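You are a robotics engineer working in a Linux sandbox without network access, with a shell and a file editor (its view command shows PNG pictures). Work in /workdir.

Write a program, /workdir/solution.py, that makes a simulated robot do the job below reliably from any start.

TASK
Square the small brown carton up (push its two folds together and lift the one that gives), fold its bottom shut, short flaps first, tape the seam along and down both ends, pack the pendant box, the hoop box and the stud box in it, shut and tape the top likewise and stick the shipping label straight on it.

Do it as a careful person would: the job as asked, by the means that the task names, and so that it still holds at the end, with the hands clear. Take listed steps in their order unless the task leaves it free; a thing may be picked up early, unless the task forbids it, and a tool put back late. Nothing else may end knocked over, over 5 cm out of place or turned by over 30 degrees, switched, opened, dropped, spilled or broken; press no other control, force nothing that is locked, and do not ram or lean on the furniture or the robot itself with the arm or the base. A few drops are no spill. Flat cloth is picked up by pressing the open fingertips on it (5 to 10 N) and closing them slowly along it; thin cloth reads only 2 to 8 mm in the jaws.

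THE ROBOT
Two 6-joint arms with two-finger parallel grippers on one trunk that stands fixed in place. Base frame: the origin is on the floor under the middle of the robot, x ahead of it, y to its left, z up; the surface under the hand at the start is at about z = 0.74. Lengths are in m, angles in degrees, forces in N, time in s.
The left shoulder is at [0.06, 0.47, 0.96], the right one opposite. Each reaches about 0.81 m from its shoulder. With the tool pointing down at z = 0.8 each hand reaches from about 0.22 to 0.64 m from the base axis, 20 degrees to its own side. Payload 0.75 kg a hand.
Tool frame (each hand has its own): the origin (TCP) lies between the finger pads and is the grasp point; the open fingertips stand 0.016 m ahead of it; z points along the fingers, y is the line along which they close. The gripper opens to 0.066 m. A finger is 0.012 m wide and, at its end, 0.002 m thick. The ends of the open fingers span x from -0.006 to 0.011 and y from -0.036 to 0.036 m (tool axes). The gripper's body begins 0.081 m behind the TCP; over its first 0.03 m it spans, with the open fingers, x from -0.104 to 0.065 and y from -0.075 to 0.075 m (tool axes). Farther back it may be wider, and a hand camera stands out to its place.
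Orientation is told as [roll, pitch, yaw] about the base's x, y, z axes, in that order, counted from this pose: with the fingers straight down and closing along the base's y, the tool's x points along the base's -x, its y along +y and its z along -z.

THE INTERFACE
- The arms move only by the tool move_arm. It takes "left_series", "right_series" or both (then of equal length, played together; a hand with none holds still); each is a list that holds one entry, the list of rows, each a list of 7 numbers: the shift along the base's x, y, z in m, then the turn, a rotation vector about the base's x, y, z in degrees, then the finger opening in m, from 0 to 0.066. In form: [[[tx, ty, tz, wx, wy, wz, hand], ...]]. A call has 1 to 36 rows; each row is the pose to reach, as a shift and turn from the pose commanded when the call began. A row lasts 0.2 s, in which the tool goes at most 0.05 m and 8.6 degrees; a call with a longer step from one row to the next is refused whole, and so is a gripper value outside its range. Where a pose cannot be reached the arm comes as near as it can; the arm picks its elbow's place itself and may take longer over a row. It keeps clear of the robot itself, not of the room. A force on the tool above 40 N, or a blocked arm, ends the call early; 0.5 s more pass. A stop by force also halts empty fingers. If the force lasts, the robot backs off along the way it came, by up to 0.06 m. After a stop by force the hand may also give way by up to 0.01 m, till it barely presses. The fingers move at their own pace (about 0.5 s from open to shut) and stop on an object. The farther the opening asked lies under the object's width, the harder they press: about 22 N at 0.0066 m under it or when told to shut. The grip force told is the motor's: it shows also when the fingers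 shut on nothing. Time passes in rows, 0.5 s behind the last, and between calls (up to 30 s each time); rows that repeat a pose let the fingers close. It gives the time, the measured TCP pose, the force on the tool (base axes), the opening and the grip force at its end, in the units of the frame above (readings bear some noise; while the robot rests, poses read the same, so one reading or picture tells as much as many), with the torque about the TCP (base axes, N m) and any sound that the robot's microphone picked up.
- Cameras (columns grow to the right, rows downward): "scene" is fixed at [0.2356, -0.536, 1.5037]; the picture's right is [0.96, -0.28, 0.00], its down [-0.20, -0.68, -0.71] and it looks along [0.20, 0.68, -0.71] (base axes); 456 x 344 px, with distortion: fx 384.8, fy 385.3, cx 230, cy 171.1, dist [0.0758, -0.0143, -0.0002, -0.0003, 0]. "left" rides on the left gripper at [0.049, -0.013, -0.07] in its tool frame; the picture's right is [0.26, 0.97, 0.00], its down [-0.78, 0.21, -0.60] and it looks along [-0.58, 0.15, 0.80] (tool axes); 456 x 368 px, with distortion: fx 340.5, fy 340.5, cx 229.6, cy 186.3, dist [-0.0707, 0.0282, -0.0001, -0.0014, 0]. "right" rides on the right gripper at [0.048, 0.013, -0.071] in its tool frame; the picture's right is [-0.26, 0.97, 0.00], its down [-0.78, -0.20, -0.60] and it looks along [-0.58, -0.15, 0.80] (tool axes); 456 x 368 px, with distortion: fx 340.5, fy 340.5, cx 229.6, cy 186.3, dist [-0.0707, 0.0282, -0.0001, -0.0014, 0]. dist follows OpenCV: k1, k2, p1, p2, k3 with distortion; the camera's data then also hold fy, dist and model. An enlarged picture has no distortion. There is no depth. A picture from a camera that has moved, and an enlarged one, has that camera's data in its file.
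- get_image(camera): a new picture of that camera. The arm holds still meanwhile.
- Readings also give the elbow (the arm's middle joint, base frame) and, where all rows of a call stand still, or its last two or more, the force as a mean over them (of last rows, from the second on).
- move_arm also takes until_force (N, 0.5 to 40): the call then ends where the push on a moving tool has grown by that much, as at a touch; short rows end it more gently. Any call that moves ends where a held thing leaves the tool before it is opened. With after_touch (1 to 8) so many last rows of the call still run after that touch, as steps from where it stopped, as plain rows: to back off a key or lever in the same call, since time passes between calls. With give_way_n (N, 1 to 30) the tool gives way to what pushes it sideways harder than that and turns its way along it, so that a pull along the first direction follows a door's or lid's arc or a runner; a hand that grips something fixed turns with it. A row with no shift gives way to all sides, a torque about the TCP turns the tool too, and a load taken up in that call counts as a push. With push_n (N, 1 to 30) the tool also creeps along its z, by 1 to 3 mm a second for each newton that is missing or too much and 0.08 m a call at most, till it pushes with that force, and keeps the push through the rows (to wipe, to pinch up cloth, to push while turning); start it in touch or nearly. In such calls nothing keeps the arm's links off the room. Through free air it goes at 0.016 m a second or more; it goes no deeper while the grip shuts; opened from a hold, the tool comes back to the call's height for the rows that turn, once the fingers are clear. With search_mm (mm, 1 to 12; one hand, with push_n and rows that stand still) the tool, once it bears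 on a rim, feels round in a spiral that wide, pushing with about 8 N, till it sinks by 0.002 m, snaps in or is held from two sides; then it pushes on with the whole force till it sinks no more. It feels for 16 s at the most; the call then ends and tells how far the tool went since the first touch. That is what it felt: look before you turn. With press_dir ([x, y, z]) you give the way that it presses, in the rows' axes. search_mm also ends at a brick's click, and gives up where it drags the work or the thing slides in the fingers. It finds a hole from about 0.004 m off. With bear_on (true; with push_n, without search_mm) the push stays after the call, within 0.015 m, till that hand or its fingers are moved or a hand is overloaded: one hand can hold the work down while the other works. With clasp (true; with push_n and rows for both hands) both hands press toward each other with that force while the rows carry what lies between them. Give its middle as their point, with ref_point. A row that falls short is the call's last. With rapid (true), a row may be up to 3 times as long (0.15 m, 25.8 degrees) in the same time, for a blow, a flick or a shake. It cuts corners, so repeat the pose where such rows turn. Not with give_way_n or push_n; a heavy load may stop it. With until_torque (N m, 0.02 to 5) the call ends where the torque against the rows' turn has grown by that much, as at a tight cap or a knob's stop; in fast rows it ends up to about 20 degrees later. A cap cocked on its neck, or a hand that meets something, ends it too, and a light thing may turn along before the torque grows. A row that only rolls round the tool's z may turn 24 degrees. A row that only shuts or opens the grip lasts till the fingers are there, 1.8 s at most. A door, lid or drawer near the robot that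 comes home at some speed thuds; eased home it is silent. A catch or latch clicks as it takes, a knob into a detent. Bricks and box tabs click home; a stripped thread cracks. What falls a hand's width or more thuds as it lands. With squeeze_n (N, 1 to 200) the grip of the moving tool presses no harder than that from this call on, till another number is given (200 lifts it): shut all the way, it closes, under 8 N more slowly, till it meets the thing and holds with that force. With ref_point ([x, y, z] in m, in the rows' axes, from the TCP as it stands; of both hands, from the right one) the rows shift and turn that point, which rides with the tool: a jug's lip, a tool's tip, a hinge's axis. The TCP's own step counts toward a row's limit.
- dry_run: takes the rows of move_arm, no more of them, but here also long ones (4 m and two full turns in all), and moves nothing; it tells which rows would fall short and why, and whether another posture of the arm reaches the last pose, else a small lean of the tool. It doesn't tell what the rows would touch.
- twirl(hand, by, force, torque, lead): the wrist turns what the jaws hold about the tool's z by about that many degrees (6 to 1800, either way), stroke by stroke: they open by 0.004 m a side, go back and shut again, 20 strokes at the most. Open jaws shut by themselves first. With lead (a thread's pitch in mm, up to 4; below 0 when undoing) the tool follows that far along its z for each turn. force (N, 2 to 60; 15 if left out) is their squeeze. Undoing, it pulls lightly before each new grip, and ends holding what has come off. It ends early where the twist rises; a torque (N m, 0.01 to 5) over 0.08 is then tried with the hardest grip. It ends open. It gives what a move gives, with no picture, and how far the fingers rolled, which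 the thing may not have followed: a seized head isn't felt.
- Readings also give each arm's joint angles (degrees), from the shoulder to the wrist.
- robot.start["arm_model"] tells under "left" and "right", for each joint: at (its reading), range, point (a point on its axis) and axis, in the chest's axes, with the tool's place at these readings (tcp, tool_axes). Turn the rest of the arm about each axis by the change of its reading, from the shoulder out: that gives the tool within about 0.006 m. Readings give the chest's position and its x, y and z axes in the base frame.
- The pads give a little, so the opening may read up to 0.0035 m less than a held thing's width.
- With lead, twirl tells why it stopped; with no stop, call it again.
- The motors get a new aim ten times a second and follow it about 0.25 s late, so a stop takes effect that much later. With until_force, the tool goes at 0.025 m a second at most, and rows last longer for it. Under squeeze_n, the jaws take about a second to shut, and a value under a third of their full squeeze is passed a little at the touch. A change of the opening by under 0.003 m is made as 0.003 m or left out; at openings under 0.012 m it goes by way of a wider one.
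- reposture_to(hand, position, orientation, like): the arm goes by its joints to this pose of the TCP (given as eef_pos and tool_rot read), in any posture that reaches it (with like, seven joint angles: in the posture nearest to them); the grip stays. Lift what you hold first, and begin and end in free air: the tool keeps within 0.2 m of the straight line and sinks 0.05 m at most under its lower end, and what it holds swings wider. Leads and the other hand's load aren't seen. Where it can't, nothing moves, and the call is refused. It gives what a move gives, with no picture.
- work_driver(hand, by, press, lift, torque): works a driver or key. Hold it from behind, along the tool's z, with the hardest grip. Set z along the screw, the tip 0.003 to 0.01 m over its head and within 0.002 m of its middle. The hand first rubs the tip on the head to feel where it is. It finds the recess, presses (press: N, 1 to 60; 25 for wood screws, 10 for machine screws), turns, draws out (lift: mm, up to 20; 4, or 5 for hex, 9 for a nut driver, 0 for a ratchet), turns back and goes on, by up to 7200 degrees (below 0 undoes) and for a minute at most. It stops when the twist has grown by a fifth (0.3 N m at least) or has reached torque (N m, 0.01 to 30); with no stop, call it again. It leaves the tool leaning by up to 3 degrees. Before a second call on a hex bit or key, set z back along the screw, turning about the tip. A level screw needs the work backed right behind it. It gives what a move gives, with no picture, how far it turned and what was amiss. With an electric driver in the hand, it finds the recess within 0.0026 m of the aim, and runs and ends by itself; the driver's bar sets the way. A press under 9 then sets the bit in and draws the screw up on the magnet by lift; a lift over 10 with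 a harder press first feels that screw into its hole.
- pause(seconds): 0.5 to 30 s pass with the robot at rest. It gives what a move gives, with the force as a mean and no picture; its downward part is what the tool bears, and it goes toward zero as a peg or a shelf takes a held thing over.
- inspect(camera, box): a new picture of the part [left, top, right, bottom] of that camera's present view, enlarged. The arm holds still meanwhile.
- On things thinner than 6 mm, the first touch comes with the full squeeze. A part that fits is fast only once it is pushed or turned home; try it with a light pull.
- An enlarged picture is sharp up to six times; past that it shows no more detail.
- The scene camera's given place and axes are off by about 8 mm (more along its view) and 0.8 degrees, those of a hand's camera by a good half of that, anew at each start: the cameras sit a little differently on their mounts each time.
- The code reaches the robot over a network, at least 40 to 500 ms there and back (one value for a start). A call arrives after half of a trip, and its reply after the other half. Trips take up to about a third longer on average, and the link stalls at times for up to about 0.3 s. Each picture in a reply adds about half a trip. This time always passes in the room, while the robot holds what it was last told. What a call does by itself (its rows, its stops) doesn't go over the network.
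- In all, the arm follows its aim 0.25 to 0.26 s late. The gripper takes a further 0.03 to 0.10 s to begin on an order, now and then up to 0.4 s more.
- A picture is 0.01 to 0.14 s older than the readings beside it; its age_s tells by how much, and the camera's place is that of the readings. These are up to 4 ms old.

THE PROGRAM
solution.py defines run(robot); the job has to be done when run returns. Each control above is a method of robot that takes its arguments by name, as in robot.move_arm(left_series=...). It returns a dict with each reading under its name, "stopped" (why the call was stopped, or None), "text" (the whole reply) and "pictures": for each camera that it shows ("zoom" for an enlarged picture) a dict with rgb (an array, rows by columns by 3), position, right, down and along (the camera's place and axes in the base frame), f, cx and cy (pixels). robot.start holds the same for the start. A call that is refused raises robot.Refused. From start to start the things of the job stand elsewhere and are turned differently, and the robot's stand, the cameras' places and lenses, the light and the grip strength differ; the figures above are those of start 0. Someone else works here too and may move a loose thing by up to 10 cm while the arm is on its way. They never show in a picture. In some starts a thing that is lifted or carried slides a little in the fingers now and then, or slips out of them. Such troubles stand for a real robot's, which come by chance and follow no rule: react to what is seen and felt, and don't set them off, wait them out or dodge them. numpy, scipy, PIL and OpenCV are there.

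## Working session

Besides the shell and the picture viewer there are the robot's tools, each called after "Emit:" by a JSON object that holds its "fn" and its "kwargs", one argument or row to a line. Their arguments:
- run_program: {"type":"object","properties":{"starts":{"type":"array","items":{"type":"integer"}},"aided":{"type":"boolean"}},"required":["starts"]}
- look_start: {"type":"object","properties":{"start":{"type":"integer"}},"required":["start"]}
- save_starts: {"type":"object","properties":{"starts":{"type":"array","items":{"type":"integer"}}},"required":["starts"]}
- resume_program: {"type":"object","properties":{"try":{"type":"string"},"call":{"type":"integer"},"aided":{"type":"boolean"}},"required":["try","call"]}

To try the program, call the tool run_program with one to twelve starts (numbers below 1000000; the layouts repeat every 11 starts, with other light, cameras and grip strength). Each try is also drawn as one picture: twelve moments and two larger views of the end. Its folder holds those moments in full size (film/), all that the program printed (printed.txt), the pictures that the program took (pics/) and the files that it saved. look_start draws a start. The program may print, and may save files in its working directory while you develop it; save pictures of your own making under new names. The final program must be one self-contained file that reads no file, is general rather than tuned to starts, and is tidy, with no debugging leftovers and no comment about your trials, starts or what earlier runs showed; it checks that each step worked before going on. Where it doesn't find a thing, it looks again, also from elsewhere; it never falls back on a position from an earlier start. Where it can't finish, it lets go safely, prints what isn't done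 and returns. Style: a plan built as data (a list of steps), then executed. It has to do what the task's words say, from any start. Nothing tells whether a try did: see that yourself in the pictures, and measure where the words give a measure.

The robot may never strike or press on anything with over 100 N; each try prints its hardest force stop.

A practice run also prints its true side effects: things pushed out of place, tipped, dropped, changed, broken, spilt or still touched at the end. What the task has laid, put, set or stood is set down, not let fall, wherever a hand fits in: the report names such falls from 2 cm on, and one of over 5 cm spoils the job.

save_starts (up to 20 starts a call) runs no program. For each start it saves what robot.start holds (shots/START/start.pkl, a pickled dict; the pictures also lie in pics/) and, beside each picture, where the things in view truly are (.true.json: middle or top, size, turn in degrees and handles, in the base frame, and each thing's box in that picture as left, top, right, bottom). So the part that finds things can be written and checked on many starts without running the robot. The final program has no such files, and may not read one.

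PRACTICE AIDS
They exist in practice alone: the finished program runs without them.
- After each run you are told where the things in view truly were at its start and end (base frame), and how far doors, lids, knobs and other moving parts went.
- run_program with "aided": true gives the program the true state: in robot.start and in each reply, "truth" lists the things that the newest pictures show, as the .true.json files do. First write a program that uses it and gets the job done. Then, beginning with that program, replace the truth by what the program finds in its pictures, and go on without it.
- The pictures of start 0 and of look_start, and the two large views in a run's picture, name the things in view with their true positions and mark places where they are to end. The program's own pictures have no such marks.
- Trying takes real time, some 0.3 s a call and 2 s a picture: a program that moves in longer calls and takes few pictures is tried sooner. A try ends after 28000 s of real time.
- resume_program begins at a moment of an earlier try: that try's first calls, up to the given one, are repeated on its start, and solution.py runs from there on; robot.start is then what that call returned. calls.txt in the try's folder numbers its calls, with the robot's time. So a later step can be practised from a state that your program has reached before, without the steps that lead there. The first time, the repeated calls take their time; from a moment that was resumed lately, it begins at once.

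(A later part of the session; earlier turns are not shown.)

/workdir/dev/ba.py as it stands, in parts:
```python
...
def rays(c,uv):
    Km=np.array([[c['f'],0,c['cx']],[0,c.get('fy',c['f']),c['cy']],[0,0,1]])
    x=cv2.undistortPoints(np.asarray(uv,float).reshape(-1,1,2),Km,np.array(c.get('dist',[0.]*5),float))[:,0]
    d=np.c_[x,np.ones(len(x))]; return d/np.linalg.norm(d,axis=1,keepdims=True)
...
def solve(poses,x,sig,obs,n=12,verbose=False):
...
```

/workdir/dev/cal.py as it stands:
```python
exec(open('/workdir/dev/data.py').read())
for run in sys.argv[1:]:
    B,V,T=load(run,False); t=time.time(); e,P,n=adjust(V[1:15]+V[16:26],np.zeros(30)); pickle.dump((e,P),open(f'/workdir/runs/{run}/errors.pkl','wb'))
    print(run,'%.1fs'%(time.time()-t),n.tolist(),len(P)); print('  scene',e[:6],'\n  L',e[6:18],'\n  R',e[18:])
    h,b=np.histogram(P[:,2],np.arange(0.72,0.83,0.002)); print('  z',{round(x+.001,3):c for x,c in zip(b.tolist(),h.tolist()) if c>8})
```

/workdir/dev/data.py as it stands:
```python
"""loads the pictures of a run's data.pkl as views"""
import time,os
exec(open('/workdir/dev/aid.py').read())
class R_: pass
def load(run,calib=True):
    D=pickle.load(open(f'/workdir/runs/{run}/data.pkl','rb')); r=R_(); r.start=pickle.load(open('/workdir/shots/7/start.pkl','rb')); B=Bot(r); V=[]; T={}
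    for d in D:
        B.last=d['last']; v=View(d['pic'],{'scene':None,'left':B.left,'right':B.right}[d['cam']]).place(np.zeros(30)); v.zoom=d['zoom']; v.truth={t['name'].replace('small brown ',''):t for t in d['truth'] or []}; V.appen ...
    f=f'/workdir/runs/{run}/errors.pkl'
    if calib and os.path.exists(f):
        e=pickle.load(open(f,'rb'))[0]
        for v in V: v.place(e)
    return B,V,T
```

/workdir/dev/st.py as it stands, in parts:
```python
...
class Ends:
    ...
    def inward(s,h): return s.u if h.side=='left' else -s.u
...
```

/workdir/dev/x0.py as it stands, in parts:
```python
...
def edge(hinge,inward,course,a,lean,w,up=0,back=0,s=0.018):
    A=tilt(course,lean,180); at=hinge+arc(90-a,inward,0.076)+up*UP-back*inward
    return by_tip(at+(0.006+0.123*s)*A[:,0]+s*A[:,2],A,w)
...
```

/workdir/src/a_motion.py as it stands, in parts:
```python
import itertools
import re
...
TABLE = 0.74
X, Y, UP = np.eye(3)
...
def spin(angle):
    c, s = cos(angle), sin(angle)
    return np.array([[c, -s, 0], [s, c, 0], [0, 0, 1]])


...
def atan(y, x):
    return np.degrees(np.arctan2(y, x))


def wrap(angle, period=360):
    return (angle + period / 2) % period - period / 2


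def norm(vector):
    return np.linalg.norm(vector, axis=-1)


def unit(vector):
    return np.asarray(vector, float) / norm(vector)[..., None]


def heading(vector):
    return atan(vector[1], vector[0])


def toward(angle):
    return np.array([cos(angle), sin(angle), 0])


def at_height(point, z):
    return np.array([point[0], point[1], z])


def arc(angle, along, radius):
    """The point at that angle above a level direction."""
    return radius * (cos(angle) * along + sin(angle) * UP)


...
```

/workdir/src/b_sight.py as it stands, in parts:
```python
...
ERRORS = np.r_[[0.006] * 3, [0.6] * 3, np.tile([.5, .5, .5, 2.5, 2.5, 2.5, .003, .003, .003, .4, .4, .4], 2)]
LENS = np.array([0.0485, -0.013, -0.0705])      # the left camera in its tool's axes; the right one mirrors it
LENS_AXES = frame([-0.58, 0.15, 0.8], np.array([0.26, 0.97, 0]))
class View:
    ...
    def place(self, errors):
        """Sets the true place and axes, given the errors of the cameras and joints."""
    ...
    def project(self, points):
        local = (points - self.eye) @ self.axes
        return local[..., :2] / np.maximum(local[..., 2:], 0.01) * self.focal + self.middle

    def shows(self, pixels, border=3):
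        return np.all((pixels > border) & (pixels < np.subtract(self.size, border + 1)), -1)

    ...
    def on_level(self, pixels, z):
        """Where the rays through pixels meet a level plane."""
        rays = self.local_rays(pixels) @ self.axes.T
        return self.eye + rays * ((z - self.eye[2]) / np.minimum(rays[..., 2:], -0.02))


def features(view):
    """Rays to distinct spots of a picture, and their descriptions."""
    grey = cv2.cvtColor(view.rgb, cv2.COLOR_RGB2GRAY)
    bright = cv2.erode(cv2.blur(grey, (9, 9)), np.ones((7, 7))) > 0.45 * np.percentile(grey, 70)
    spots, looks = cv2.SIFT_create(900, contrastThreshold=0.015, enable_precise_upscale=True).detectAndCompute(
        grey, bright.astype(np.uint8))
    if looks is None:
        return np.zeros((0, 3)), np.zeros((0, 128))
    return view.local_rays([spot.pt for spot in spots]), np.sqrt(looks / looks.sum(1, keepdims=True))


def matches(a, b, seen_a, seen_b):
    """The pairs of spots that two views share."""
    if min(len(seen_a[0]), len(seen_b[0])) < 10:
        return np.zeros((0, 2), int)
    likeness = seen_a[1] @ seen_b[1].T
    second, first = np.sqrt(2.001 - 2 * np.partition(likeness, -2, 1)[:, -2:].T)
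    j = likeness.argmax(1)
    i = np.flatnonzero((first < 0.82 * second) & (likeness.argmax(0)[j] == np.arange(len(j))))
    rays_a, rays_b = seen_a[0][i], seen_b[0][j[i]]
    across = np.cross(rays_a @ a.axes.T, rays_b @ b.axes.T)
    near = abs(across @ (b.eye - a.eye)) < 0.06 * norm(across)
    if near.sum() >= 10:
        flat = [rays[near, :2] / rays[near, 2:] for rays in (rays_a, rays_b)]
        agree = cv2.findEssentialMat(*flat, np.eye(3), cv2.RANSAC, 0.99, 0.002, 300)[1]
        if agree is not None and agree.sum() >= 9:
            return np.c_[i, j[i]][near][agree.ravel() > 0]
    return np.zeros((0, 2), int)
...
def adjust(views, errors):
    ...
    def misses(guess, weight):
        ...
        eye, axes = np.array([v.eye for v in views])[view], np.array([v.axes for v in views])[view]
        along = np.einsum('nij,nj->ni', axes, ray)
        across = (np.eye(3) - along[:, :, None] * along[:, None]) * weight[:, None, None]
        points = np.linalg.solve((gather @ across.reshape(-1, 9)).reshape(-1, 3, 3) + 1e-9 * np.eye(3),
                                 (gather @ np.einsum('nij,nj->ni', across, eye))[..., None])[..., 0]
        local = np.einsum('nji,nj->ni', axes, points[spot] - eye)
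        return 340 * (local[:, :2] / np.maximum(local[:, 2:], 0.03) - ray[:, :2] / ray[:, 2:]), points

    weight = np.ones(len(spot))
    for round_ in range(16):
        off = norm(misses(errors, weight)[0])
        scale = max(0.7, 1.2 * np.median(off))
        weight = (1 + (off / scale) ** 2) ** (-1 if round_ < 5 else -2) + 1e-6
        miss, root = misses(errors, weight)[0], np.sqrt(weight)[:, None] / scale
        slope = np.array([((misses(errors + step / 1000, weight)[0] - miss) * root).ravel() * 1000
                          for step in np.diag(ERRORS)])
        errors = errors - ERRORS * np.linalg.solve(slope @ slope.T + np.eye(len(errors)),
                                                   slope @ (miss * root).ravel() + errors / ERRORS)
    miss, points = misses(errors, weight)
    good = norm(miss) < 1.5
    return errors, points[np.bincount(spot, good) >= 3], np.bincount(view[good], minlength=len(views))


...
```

View /workdir/pics/m.png

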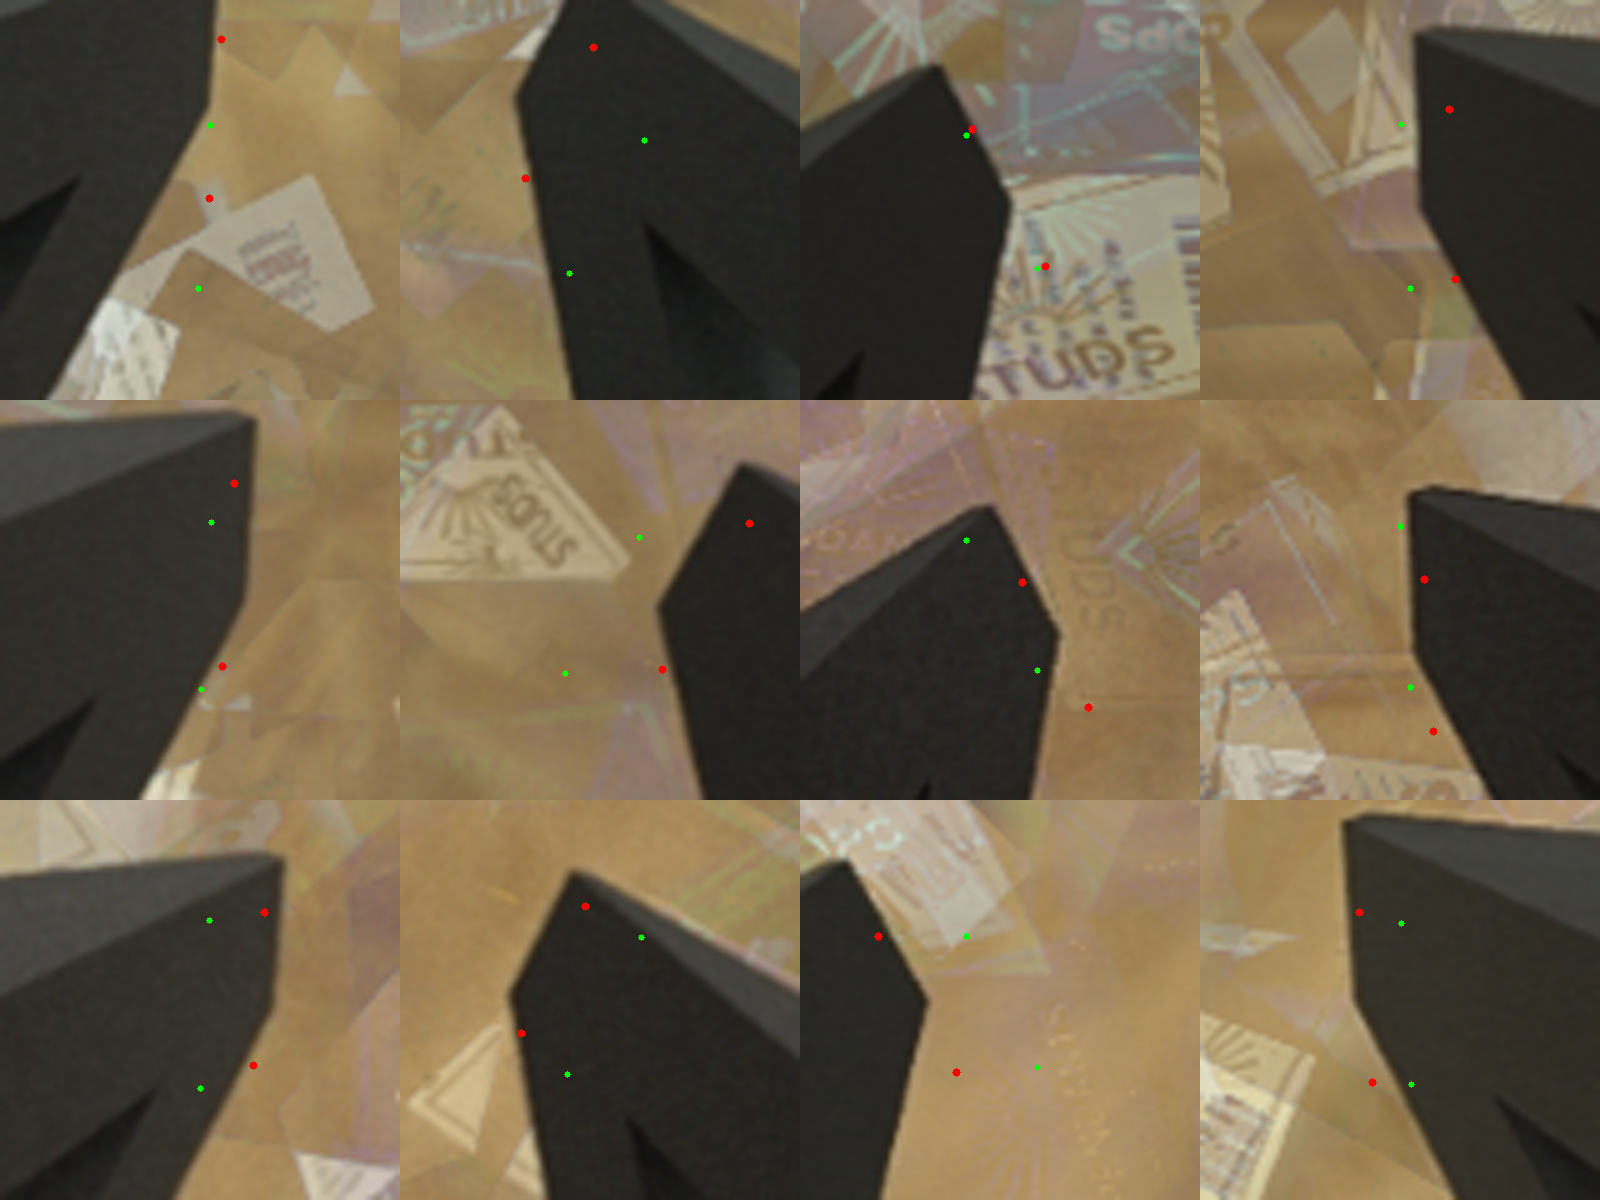

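```bash
cd /workdir
python3 - <<'E'
s=open('/workdir/src/b_sight.py').read()
old=s[s.index("    weight = np.ones(len(spot))\n    for round_"):s.index("    miss, points = misses(errors, weight)\n    good")]
new='''    def residuals(guess):
        miss, points = misses(guess, weight)
        return np.r_[(miss * np.sqrt(weight)[:, None]).ravel() / scale, (points[lids, 2] - LID) / 0.002]

    weight, lids = np.ones(len(spot)), []
    for round_ in range(18):
        miss, points = misses(errors, weight)
        scale = max(0.7, 1.2 * np.median(norm(miss)))
        weight = (1 + (norm(miss) / scale) ** 2) ** (-1 if round_ < 5 else -2) + 1e-6
        near = (abs(points[:, 2] - LID) < 0.01) & (gather @ (norm(miss) < 1.5) >= 4)
        if round_ >= 10 and near.sum() > 20:
            lids = near & (abs(points[:, 2] - np.median(points[near, 2])) < 0.002)
        now = residuals(errors)
        slope = np.array([(residuals(errors + step / 1000) - now) * 1000 for step in np.diag(ERRORS)])
        errors = errors - ERRORS * np.linalg.solve(slope @ slope.T + np.eye(len(errors)), slope @ now + errors / ERRORS)
'''
s=s.replace(old,new)
s=s.replace("LENS = np","LID = TABLE + 0.034                             # the boxes' printed lids give the level\nLENS = np")
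s=s.replace('''        return self.eye + rays * ((z - self.eye[2]) / np.minimum(rays[..., 2:], -0.02))
''','''        return self.eye + rays * ((z - self.eye[2]) / np.minimum(rays[..., 2:], -0.02))

    def pixel_size(self, points):
        return norm(points - self.eye) / self.focal[0]

    @functools.cached_property
    def tones(self):
        """Lightness, redness and yellowness, as logarithms so that the light's strength drops out."""
        r, g, b = np.log(cv2.GaussianBlur(self.rgb.astype(np.float32), (0, 0), 0.9) + 10).transpose(2, 0, 1)
        return np.dstack([(r + g + b) / 3, r - g, g - b])

    @functools.cached_property
    def slopes(self):
        """The change of the tones along columns and rows, in units of a plain edge."""
        slopes = np.stack([cv2.Sobel(self.tones * np.float32([1, 2, 1.3]), cv2.CV_32F, 1 - k, k) / 8 for k in (0, 1)], 2)
        return slopes / max(0.018, 2.5 * np.median(np.sqrt((slopes ** 2).sum((2, 3)))))

    @functools.cached_property
    def arms(self):
        """Where the picture is dark or grey over some width, as the robot is."""
        light, warm = self.tones[..., 0], self.tones[..., 1:].sum(2)
        wood = warm > np.percentile(warm, 90) * 0.6
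        shade = np.median(light[wood]) - light if wood.any() else light
        dull = (shade > 0.75) | (shade > 0.25) & (warm < np.percentile(warm, 90) * 0.45)
        return cv2.dilate(cv2.morphologyEx(dull.astype(np.uint8), cv2.MORPH_OPEN, np.ones((7, 7))), np.ones((7, 7))) > 0

    def at(self, image, pixels):
        column, row = np.clip(np.rint(pixels), 0, np.subtract(self.size, 1)).astype(int).T
        return image[row.T, column.T]
''')
open('/workdir/src/b_sight.py','w').write(s)
s=open('/workdir/src/a_motion.py').read()
s=s.replace("import itertools","import functools\nimport itertools")
open('/workdir/src/a_motion.py','w').write(s)
E
cat > src/c_fit.py <<'E'


# ---------------------------------------------------------------- fitting shapes to pictures
# A solid is a convex prism: its lower and its upper ring of corners. A shape gives solids for a vector of values.

def prism(outline, low, high):
    return np.array([np.c_[outline, np.full(len(outline), z)] for z in (low, high)])


def slab(x, y, z):
    return prism([(x[0], y[0]), (x[1], y[0]), (x[1], y[1]), (x[0], y[1])], *z)


def drum(centre, radius, z):
    return prism([centre + radius * toward(a)[:2] for a in range(0, 360, 15)], *z)


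def placed(solids, origin, axes):
    return [origin + solid @ axes.T for solid in solids]


def corners_of(solids):
    return np.vstack([solid.reshape(-1, 3) for solid in solids])


def faces(solid):
    """The outward normals of the sides and the two ends, and their offsets."""
    low, high = solid
    cap = np.cross(low[1] - low[0], low[2] - low[1])
    normals = unit(np.vstack([np.cross(np.roll(low, -1, 0) - low, high - low), cap, cap]))
    points = np.vstack([low, low[0], high[0]])
    normals *= np.sign(((points - solid.mean((0, 1))) * normals).sum(1))[:, None]
    return normals, (points * normals).sum(1)


def hidden(solids, eye, points):
    covered = np.zeros(len(points), bool)
    for solid in solids:
        normals, offsets = faces(solid)
        rate = (points - eye) @ normals.T + 1e-12
        meet = (offsets - 0.0002 - normals @ eye) / rate
        covered |= np.where(rate < 0, meet, 0).max(1) < np.where(rate > 0, meet, 1).min(1).clip(max=1)
    return covered


class Edges:
    """Points along the edges of solids that can be seen from a place."""

    def __init__(self, solids, eye, spacing, only=None):
        pairs, first = [], 0
        for number, solid in enumerate(solids):
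            ring = np.arange(solid.shape[1])
            normals, offsets = faces(solid)
            facing = (normals @ eye > offsets)[:-2]
            upright = ring if len(ring) == 4 else ring[facing != np.roll(facing, 1)]
            rims = np.c_[ring, np.roll(ring, -1)]
            if only is None or number in only:
                pairs += list(first + np.vstack([rims, rims + len(ring), np.c_[upright, upright + len(ring)]]))
            first += 2 * len(ring)
        corners = corners_of(solids)
        counts = [int(norm(corners[a] - corners[b]) / spacing + 0.75) for a, b in pairs]
        self.ends = np.repeat(pairs, counts, 0).T
        self.share = np.concatenate([(np.arange(n) + 0.5) / max(n, 1) for n in counts])[:, None]
        self.keep(~hidden(solids, eye, self.points(corners)))

    def keep(self, chosen):
        self.ends, self.share = self.ends[:, chosen], self.share[chosen]

    def points(self, corners):
        return corners[self.ends[0]] * (1 - self.share) + corners[self.ends[1]] * self.share

    def across(self, view, corners):
        """The directions across the edges in a picture."""
        pixels = view.project(corners)
        return unit((pixels[self.ends[1]] - pixels[self.ends[0]] + 1e-9) @ [[0, 1], [-1, 0]])


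def contrast(slopes, across):
    """How much of an edge there is across a direction."""
    x, y = across[..., :1], across[..., 1:]
    return norm(slopes[..., 0, :] * x + slopes[..., 1, :] * y) - norm(slopes[..., 1, :] * x - slopes[..., 0, :] * y)


def trace(view, solids, reach, masked, only=None, spacing=0.007):
    """Seeks the picture's edges beside those of the solids. Gives the edge points, their pixels, the directions
    across, how far off (in m) the picture's edges lie, and how plain they are."""
    corners, edges = corners_of(solids), Edges(solids, view.eye, spacing, only)
    pixels = view.project(edges.points(corners))
    edges.keep(view.shows(pixels) & ~(masked & view.at(view.arms, pixels)))
    points, across = edges.points(corners), edges.across(view, corners)
    pixels, size = view.project(points), view.pixel_size(points)
    if not len(points):
        return edges, pixels, across, size, size
    steps = np.linspace(-1, 1, 21)
    offsets = np.maximum(reach / size, 1.5)[:, None] * steps
    probes = (pixels[:, None] + offsets[..., None] * across[:, None]).astype(np.float32)
    slopes = np.stack([cv2.remap(view.slopes[:, :, k], probes, None, cv2.INTER_LINEAR) for k in (0, 1)], 2)
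    strength = contrast(slopes, across[:, None]) * ~(masked & view.at(view.arms, probes))
    peak = (strength >= np.roll(strength, 1, 1)) & (strength > np.roll(strength, -1, 1)) & (abs(steps) < 1)
    plain = np.tanh(strength.clip(0)) * peak
    best = np.arange(len(points)), (plain * (1 - 0.6 * steps ** 2)).argmax(1)
    return edges, pixels, across, offsets[best] * size, plain[best]


def fit(views, shape, values, spread, masked=True, reaches=(0.008, 0.006, 0.004, 0.003, 0.002, 0.002)):
    """Draws the shape's edges onto those of the pictures. The values keep within about their spread of the first."""
    first = values = np.array(values, float)
    free = np.diag(spread)[np.flatnonzero(spread)]
    for reach in reaches:
        solids, moved = shape(values), np.array([corners_of(shape(values + step / 100)) for step in free])
        matrix, pull = np.eye(len(free)), free @ (first - values) / (free ** 2).sum(1)
        for view in views:
            edges, pixels, across, off, plain = trace(view, solids, reach, masked)
            size = view.pixel_size(edges.points(corners_of(solids)))
            slope = np.array([((view.project(edges.points(c)) - pixels) * across).sum(1) * size * 100 for c in moved])
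            weight = plain ** 2 / (1 + (2.5 * off / reach) ** 2) / 0.003 ** 2
            matrix, pull = matrix + slope * weight @ slope.T, pull + slope * weight @ off
        values = values + np.linalg.solve(matrix, pull) @ free
    return values


def agreement(views, solids, masked=True, only=None, reach=0.0015):
    """The share of the solids' visible edges that the pictures show."""
    plain = np.concatenate([trace(view, solids, reach, masked, only)[4] for view in views])
    return plain.sum() / (len(plain) + 5)


def sweep(views, shape, values, reach, turns, step, masked=True, count=3):
    """Tries a shape, whose first values are x, y and yaw, all over a patch of the table. Gives the best places."""
    line = np.arange(-reach, reach + 1e-6, step)
    shifts = np.array([(x, y, 0) for x in line for y in line], np.float32)
    scores = np.zeros((len(turns), len(shifts)))
    for view in views:
        width = 2 * int(0.6 * step / view.pixel_size(at_height(values, TABLE)) + 0.5) + 1
        maps = np.array([cv2.dilate(np.tanh(contrast(view.slopes, toward(a)[:2]).clip(0) / 1.5) * ~(masked & view.arms),
                                    np.ones((width, width))) for a in range(0, 180, 15)])
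        maps = maps - 0.8 * np.array([cv2.blur(m, (5 * width, 5 * width)) for m in maps])
        maps[:, [0, -1]] = maps[:, :, [0, -1]] = 0
        for k, angle in enumerate(turns):
            solids = shape(np.r_[values[:2], values[2] + angle, values[3:]])
            corners, edges = corners_of(solids), Edges(solids, view.eye, 2.5 * step)
            kind = np.rint(heading(edges.across(view, corners).T) / 15).astype(int) % 12
            pixels = view.project(edges.points(corners) + shifts[:, None])
            column, row = np.clip(np.rint(pixels), 0, np.subtract(view.size, 1)).astype(int).transpose(2, 0, 1)
            scores[k] += maps[kind, row, column].sum(1) / np.sqrt(len(kind))
    found = []
    for _ in range(count):
        k, j = np.unravel_index(scores.argmax(), scores.shape)
        found.append(np.r_[values[:2] + shifts[j, :2], values[2] + turns[k], values[3:]])
        scores[np.ix_(abs(wrap(np.subtract(turns, turns[k]))) < 7, norm(shifts - shifts[j]) < 2.5 * step)] = -np.inf
    return found


def best_fit(views, shape, guesses, spread, masked=True):
    """The best of the fits from several guesses, and its agreement."""
    fits = [fit(views, shape, guess, spread, masked) for guess in guesses]
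    return max(((values, agreement(views, shape(values), masked)) for values in fits), key=lambda pair: pair[1])
E
cat > src/d_things.py <<'E'


# ---------------------------------------------------------------- the things of the job

HALF_LONG, HALF_WIDE, CARD = 0.1, 0.075, 0.004      # the carton's inside, and its card
LONG_RIM, SHORT_RIM, FLAP = 0.0457, 0.0418, 0.076   # the hinges' distance from the middle, and the flaps' length
BOX = np.array([0.09, 0.055, 0.034])
LABEL, LABEL_LEVEL = np.array([0.09, 0.06]), TABLE + 0.075


def carton_solids(corner, folds, lower):
    """The walls, the flaps above and, if they stand out, those below. x runs along the carton and z through it.
    Walls and folds go left, right, near, far."""
    long, wide = HALF_LONG * X, HALF_WIDE * toward(corner)
    walls, above, below = [], [], []
    for middle, along, rim, fold in zip((-long, long, -wide, wide), (wide, wide, long, long),
                                        (SHORT_RIM, SHORT_RIM, LONG_RIM, LONG_RIM), folds):
        out = np.cross(unit(along), UP)
        out *= np.sign(out @ middle)
        half, middle, across = norm(along), middle + CARD / 2 * out, (-CARD / 2, CARD / 2)
        walls += placed([slab((-half, half), across, (-rim, rim))], middle, np.c_[unit(along), out, UP])
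        flap = [slab((0.002 - half, half - 0.002), across, (0, FLAP))]
        above += placed(flap, middle + rim * UP, np.c_[unit(along), arc(fold, out, 1), arc(90 + fold, out, 1)])
        below += placed(flap, middle - rim * UP, np.c_[unit(along), out, -UP]) if lower else []
    return walls + above + below


def lying_carton(values):
    """x, y and yaw of the wall that lies on the table, and the angle at which the next one rises."""
    axes = np.c_[toward(values[2]), UP, toward(values[2] - 90)]
    middle = at_height(values, TABLE + CARD) + axes @ (HALF_WIDE * toward(values[3]))
    return placed(carton_solids(values[3], np.zeros(4), True), middle, axes)


def box_shape(values):
    return placed([slab(*np.outer(BOX, [-0.5, 0.5]))], at_height(values, TABLE + BOX[2] / 2), spin(values[2]))


def label_shape(values):
    """x, y and yaw of the label on its feeder; the yaw points from the free end inward."""
    return placed([slab(*np.outer(LABEL, [-0.5, 0.5]), (-0.0005, 0))], at_height(values, LABEL_LEVEL), spin(values[2]))


def feeder_shape(values):
    body = slab((-0.021, 0.097), (-0.06, 0.06), (TABLE - LABEL_LEVEL, -0.001))
    return label_shape(values) + placed([body], at_height(values, LABEL_LEVEL), spin(values[2]))


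# The tape gun's axes: x from the handle to the nose, z up as it lies on the table.
ROLLER, HUB, GUN_LEVEL = np.array([0.141, -0.05, 0]), np.array([0.0335, 0.01, 0]), TABLE + 0.029
GUN = [slab((-0.1535, -0.025), (-0.028, -0.006), (-0.015, 0.015)), drum(HUB[:2], 0.054, (-0.024, 0.024)),
       drum(HUB[:2], 0.038, (0.024, 0.026)), drum(ROLLER[:2], 0.0125, (-0.024, 0.026))]


def gun_shape(values):
    return placed(GUN, at_height(values, GUN_LEVEL), spin(values[2]))
E
cat >> dev/data.py <<'E'
def draw(v,solids,masked=True,scale=2):
    im=cv2.resize(v.rgb,None,fx=scale,fy=scale,interpolation=cv2.INTER_CUBIC)
    if masked: im[cv2.resize(v.arms.astype(np.uint8),None,fx=scale,fy=scale)>0,2]=130
    e,px,ac,off,pl=trace(v,solids,0.0015,masked)
    for p,s in zip(px,pl): cv2.circle(im,tuple(int(round(16*k)) for k in (p+.5)*scale-.5),20,(0,255,0) if s>.5 else (255,0,255),-1,cv2.LINE_AA,4)
    return im
def sheet(ims,cols):
    H=max(i.shape[0] for i in ims); W=max(i.shape[1] for i in ims); out=np.zeros((H*-(-len(ims)//cols),W*cols,3),np.uint8)
    for k,i in enumerate(ims): out[k//cols*H:k//cols*H+i.shape[0],k%cols*W:k%cols*W+i.shape[1]]=i
    cv2.imwrite('/workdir/pics/m.png',out[...,::-1])
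def gauge(P,Q):
    """rigid map of true points P onto found points Q"""
    P,Q=np.array(P)[:,:2],np.array(Q)[:,:2]; a,b=P-P.mean(0),Q-Q.mean(0); ang=atan((a[:,0]*b[:,1]-a[:,1]*b[:,0]).sum(),(a*b).sum()); t=Q.mean(0)-spin(ang)[:2,:2]@P.mean(0)
    return ang,t,(Q-P@spin(ang)[:2,:2].T-t)*1000
E
python3 dev/cal.py 069_start0 069_start3 069_start4 | grep -v '^  [LR]'
cat > dev/t5.py <<'E'
exec(open('/workdir/dev/data.py').read())
ims=[]
for run in sys.argv[1:]:
    B,V,T=load(run); P,Q=[],[]; W=V[1:]
    def do(name,shape,g,spread,masked=True):
        t=time.time(); vs=[v for v in W if v.shows(v.project(at_height(g,TABLE)),40)]
        x,a=best_fit(vs,shape,sweep(vs[:4],shape,np.array(g),0.024,np.arange(-6,7,2.),0.004,masked,2),spread,masked); P.append(g[:2]); Q.append(x[:2])
        one=np.array([fit([v],shape,x,spread,masked)[:3]-x[:3] for v in vs])*[1000,1000,1]
        print(name,x,'dyaw %.1f agree %.2f'%(x[2]-g[2],a),len(vs),'single-view sd',one.std(0).round(1),'first',one[0].round(1),'%.1fs'%(time.time()-t)); return x,vs
    S=[.01,.01,5]
    for n in ('pendant box','hoop box','stud box'): x,vs=do(n,box_shape,[*T[n]['centre'][:2],T[n]['yaw']],S,False)
    t=T['shipping label']; x,vs=do('label',label_shape,[*t['centre'][:2],t['yaw']+90],S,False); ims.append(draw(vs[3],feeder_shape(x),False,1.4))
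    t=T['carton inside']; x,vs=do('blank',lying_carton,[*(t['top']+0.04*toward(t['yaw']+90))[:2],t['yaw'],2],S+[0]); ims.append(draw(V[2],lying_carton(x),True,1.4))
    t=T['red tape gun']; x,vs=do('gun',gun_shape,[*t['centre'][:2],t['yaw']],S); ims.append(draw(V[3],gun_shape(x),True,1.4))
    a,t,r=gauge(P,Q); print(run,'gauge',a,t,r.round(1).tolist())
sheet(ims,3)
E
python3 dev/t5.py 069_start0 069_start3 069_start4
```

```text
069_start0 4.6s [101, 43, 4, 35, 81, 78, 59, 72, 54, 130, 127, 90, 56, 75, 140, 78, 122, 101, 123, 111, 152, 139, 71, 85] 410
  scene [ 0.003 -0.005  0.002  0.077  0.03  -0.385] 
  z {0.741: 9, 0.753: 10, 0.769: 9, 0.773: 40, 0.775: 94, 0.777: 18, 0.815: 20, 0.817: 35, 0.819: 16}
069_start3 4.6s [88, 48, 10, 21, 139, 56, 50, 49, 120, 82, 113, 139, 2, 59, 111, 53, 75, 87, 92, 68, 94, 113, 29, 68] 398
  scene [ 0.005 -0.001 -0.001 -0.244 -0.152 -0.335] 
  z {0.739: 10, 0.741: 18, 0.747: 9, 0.753: 11, 0.773: 60, 0.775: 59, 0.777: 12, 0.813: 14, 0.815: 15, 0.817: 13}
069_start4 4.8s [102, 29, 0, 42, 142, 39, 50, 67, 117, 64, 122, 134, 46, 54, 73, 59, 64, 76, 57, 79, 103, 88, 54, 47] 368
  scene [ 0.003 -0.003 -0.016  0.051  0.428 -0.383] 
  z {0.739: 14, 0.741: 11, 0.773: 91, 0.775: 49, 0.813: 12, 0.815: 21, 0.817: 13}
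pendant box [ 0.346 -0.163 94.406] dyaw -0.6 agree 0.72 13 single-view sd [0.7 1.  0.5] first [ 0.2 -0.2 -0.5] 1.6s
hoop box [   0.342   -0.035 -150.819] dyaw 0.2 agree 0.71 19 single-view sd [0.7 1.1 0.4] first [-0.  -0.1  0. ] 1.5s
stud box [ 0.443 -0.152 71.038] dyaw -1.0 agree 0.74 19 single-view sd [0.6 1.  0.3] first [0.2 0.4 0.2] 1.6s
label [ 0.541 -0.064  5.009] dyaw 0.0 agree 0.68 20 single-view sd [0.8 1.2 0.6] first [0.8 0.9 0.3] 1.6s
blank [   0.522    0.265 -122.953    2.   ] dyaw 0.0 agree 0.51 14 single-view sd [0.7 0.7 0.2] first [-0.5 -0.4  0.1] 3.8s
gun [ 0.464  0.503 10.127] dyaw 0.1 agree 0.75 5 single-view sd [0.4 1.3 0.6] first [0.2 0.  0.6] 1.0s
069_start0 gauge -0.4402461115044831 [0.006 0.002] [[0.4, -0.1], [-0.0, -0.4], [0.1, -1.0], [-0.5, 0.1], [-0.9, 1.3], [0.9, 0.0]]
pendant box [ 0.301 -0.073 21.852] dyaw 0.9 agree 0.69 15 single-view sd [0.6 0.9 0.3] first [-0.3 -0.2  0.1] 1.6s
hoop box [  0.43   -0.073 -76.021] dyaw -0.0 agree 0.78 19 single-view sd [0.7 0.9 0.4] first [-0.3  0.8 -0.6] 1.6s
stud box [ 0.521 -0.069 96.925] dyaw -0.1 agree 0.80 20 single-view sd [0.4 0.5 0.3] first [ 0.3 -0.1 -0. ] 1.5s
label [ 0.605 -0.04  -6.363] dyaw -0.4 agree 0.81 18 single-view sd [1.  0.8 0.5] first [-1.4  1.5  0.4] 1.4s
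blank [   0.514    0.267 -126.973    2.   ] dyaw 0.0 agree 0.47 14 single-view sd [0.7 1.3 0.2] first [ 0.  -0.4 -0.1] 3.7s
gun [0.452 0.505 9.837] dyaw -0.2 agree 0.73 6 single-view sd [1.7 0.7 0.3] first [-0.3  0.4  0.4] 1.2s
069_start3 gauge -0.07801186122083913 [-0.003  0.001] [[0.5, -0.2], [0.5, 0.3], [-0.1, -0.4], [-0.4, 0.1], [-1.3, -0.2], [0.8, 0.4]]
pendant box [ 0.439  0.08  12.529] dyaw -0.5 agree 0.84 20 single-view sd [0.5 0.7 0.3] first [-0.2 -0.1 -0.1] 1.8s
hoop box [ 0.285 -0.031 48.345] dyaw -0.7 agree 0.61 14 single-view sd [1.3 0.9 0.3] first [-1.  -0.1 -0.3] 1.2s
stud box [  0.48   -0.111 144.754] dyaw -0.2 agree 0.84 20 single-view sd [0.4 0.5 0.3] first [-0.3  0.2  0.1] 1.5s
label [  0.591   0.051 -10.989] dyaw 0.0 agree 0.78 20 single-view sd [1.3 0.5 0.4] first [ 1.   0.1 -0.1] 1.5s
blank [   0.423    0.367 -127.073    2.   ] dyaw -0.1 agree 0.56 8 single-view sd [0.9 0.8 0.2] first [-0.9 -0.1  0.2] 2.4s
gun [ 0.407  0.602 10.937] dyaw 0.9 agree 0.80 2 single-view sd [0.6 2.2 0.2] first [-0.1  0.4 -0.2] 0.5s
069_start4 gauge -0.39693612576657905 [-0.002  0.002] [[0.2, 0.2], [0.2, -0.4], [1.0, 0.2], [-2.0, 1.0], [-0.5, 0.2], [1.0, -1.1]]
```

View /workdir/pics/m.png

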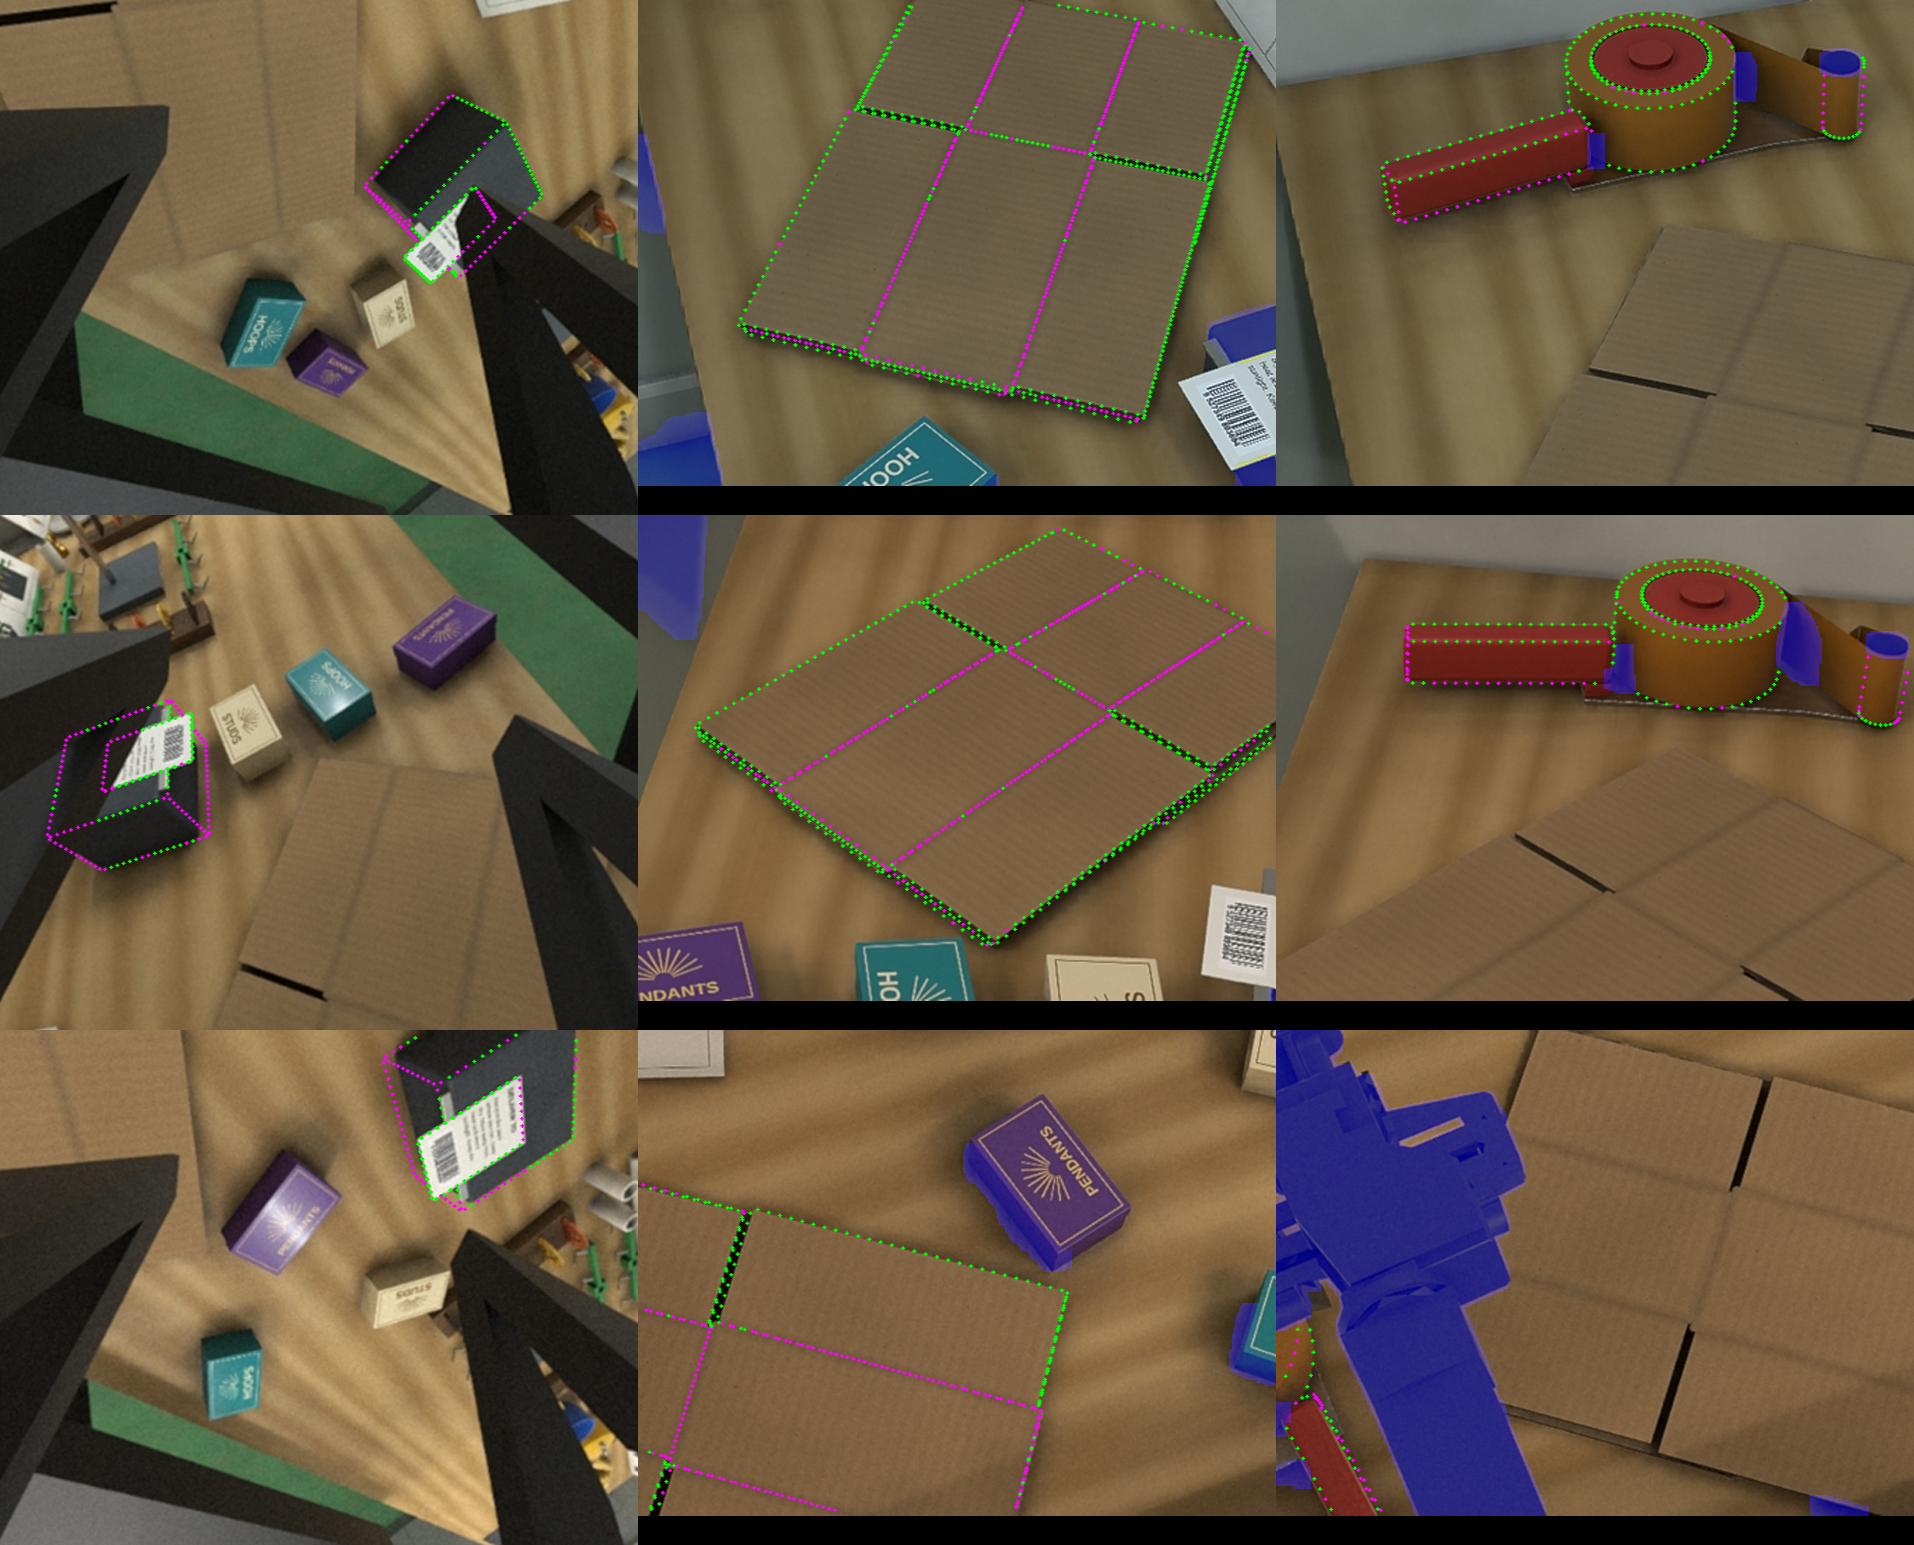

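```bash
cd /workdir; python3 - <<'E'
s=open('/workdir/src/b_sight.py').read()
a=s.index("    @functools.cached_property\n    def arms"); b=s.index("    def at(self, image")
s=s[:a]+'''    @functools.cached_property
    def hues(self):
        """The tones less those of the wood and card, which frees them of the camera's colour cast."""
        tones = self.tones[::3, ::3].reshape(-1, 3)
        wooden = (abs(tones[:, 1] - 0.25) < 0.2) & (abs(tones[:, 2] - 0.38) < 0.26) & (tones[:, 0] > 3.9)
        return self.tones - (np.median(tones[wooden], 0) if wooden.sum() > 200 else (4.7, 0.25, 0.38))

    @functools.cached_property
    def arms(self):
        """Where the picture is dark or grey over some width, as the robot is."""
        light, warm = self.hues[..., 0], self.hues[..., 1:].sum(2)
        dull = (light < -0.85) & (warm < -0.15) | (light < -0.15) & (warm < -0.4)
        return cv2.dilate(cv2.morphologyEx(dull.astype(np.uint8), cv2.MORPH_OPEN, np.ones((7, 7))), np.ones((7, 7))) > 0

'''+s[b:]
open('/workdir/src/b_sight.py','w').write(s)
E
cat > dev/t6.py <<'E'
exec(open('/workdir/dev/data.py').read())
for run in sys.argv[1:]:
    B,V,T=load(run); W=V[1:]; print(run)
    g=np.array([(x,y,0) for x in np.linspace(-1,1,9) for y in np.linspace(-1,1,7)])
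    pts={n:np.array(T[n]['centre'])+0.017*UP+(g*[.03,.018,0])@spin(T[n]['yaw']).T for n in ('pendant box','hoop box','stud box')}
    t=T['shipping label']; pts['label']=t['centre']+(g*[.02,.035,0])@spin(t['yaw']).T
    t=T['red tape gun']; pts['hub']=t['centre']+(HUB+0.026*UP+g*.02)@spin(t['yaw']).T
    t=T['carton inside']; pts['card']=at_height(t['top'],.75)+g*.06
    pts['dummy']=np.zeros((1,3))
    for cam in (None,B.left,B.right):
        print(' ',cam and cam.side,'wood',np.median([v.tones[0,0]-v.hues[0,0] for v in W if v.hand is cam],0))
        for n,P in pts.items():
            H=np.array([np.median(v.at(v.hues,v.project(P)),0) for v in W if v.hand is cam and v.shows(v.project(P)).all()])
            if len(H): print('     ',n[:7],np.median(H,0).round(2),end='')
        print()
E
python3 dev/t6.py 069_start0 069_start3 069_start4
```

```text
069_start0
  None wood [4.588 0.118 0.293]
      pendant [-0.2   0.19 -1.02]      hoop bo [-0.11 -0.96 -0.4 ]      stud bo [ 0.58 -0.12 -0.19]      label [ 0.72 -0.19 -0.34]      hub [-0.34  0.72 -0.24]      card [-0.01 -0.   -0.03]
  left wood [4.664 0.164 0.345]
      pendant [-0.1   0.11 -0.76]      hoop bo [ 0.   -0.67 -0.33]      stud bo [ 0.53 -0.12 -0.14]      label [ 0.71 -0.19 -0.29]      hub [-0.22  0.74 -0.25]      card [ 0.01 -0.   -0.02]      dummy [ 0.16 -0.09 -0.14]
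  right wood [4.626 0.182 0.375]
      pendant [-0.25  0.02 -0.47]      hoop bo [-0.06 -0.86 -0.36]      stud bo [ 0.53 -0.12 -0.17]      label [ 0.67 -0.19 -0.32]      hub [-1.12 -0.14 -0.23]      card [-0.02  0.   -0.05]      dummy [-0.64 -0.08 -0.28]
069_start3
  None wood [4.596 0.227 0.365]
      pendant [-0.19  0.16 -0.96]      hoop bo [-0.14 -0.92 -0.39]      stud bo [ 0.51 -0.13 -0.19]      hub [-0.33  0.66 -0.21]      card [-0.02  0.   -0.01]
  left wood [4.705 0.189 0.347]
      pendant [-0.13  0.11 -0.75]      hoop bo [ 0.02 -0.78 -0.34]      stud bo [ 0.46 -0.12 -0.14]      label [ 0.57 -0.19 -0.3 ]      hub [-0.29  0.75 -0.24]      card [-0.   -0.   -0.04]      dummy [-0.19 -0.03 -0.04]
  right wood [4.687 0.206 0.372]
      pendant [-0.25  0.13 -0.86]      hoop bo [-0.1  -0.88 -0.37]      stud bo [ 0.49 -0.12 -0.16]      label [ 0.57 -0.19 -0.33]      hub [-0.57 -0.17 -0.31]      card [-0.54 -0.05 -0.1 ]      dummy [-0.31 -0.07 -0.1 ]
069_start4
  None wood [4.646 0.24  0.398]
      pendant [-0.16  0.14 -0.93]      stud bo [ 0.5  -0.13 -0.18]      label [ 0.58 -0.19 -0.34]      card [-0.03 -0.   -0.01]
  left wood [4.755 0.204 0.386]
      pendant [-0.13  0.13 -0.88]      hoop bo [ 0.02 -0.75 -0.36]      stud bo [ 0.5  -0.12 -0.16]      label [ 0.56 -0.19 -0.32]      hub [-0.38  0.73 -0.24]      dummy [-0.44 -0.12 -0.23]
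  right wood [4.772 0.185 0.406]
      pendant [-0.17  0.15 -0.88]      hoop bo [-0.12 -0.91 -0.39]      stud bo [ 0.52 -0.12 -0.18]      label [ 0.57 -0.19 -0.34]      hub [-0.27  0.44 -0.25]      card [-0.07  0.01 -0.06]      dummy [-0.23 -0.02 -0.08]
```

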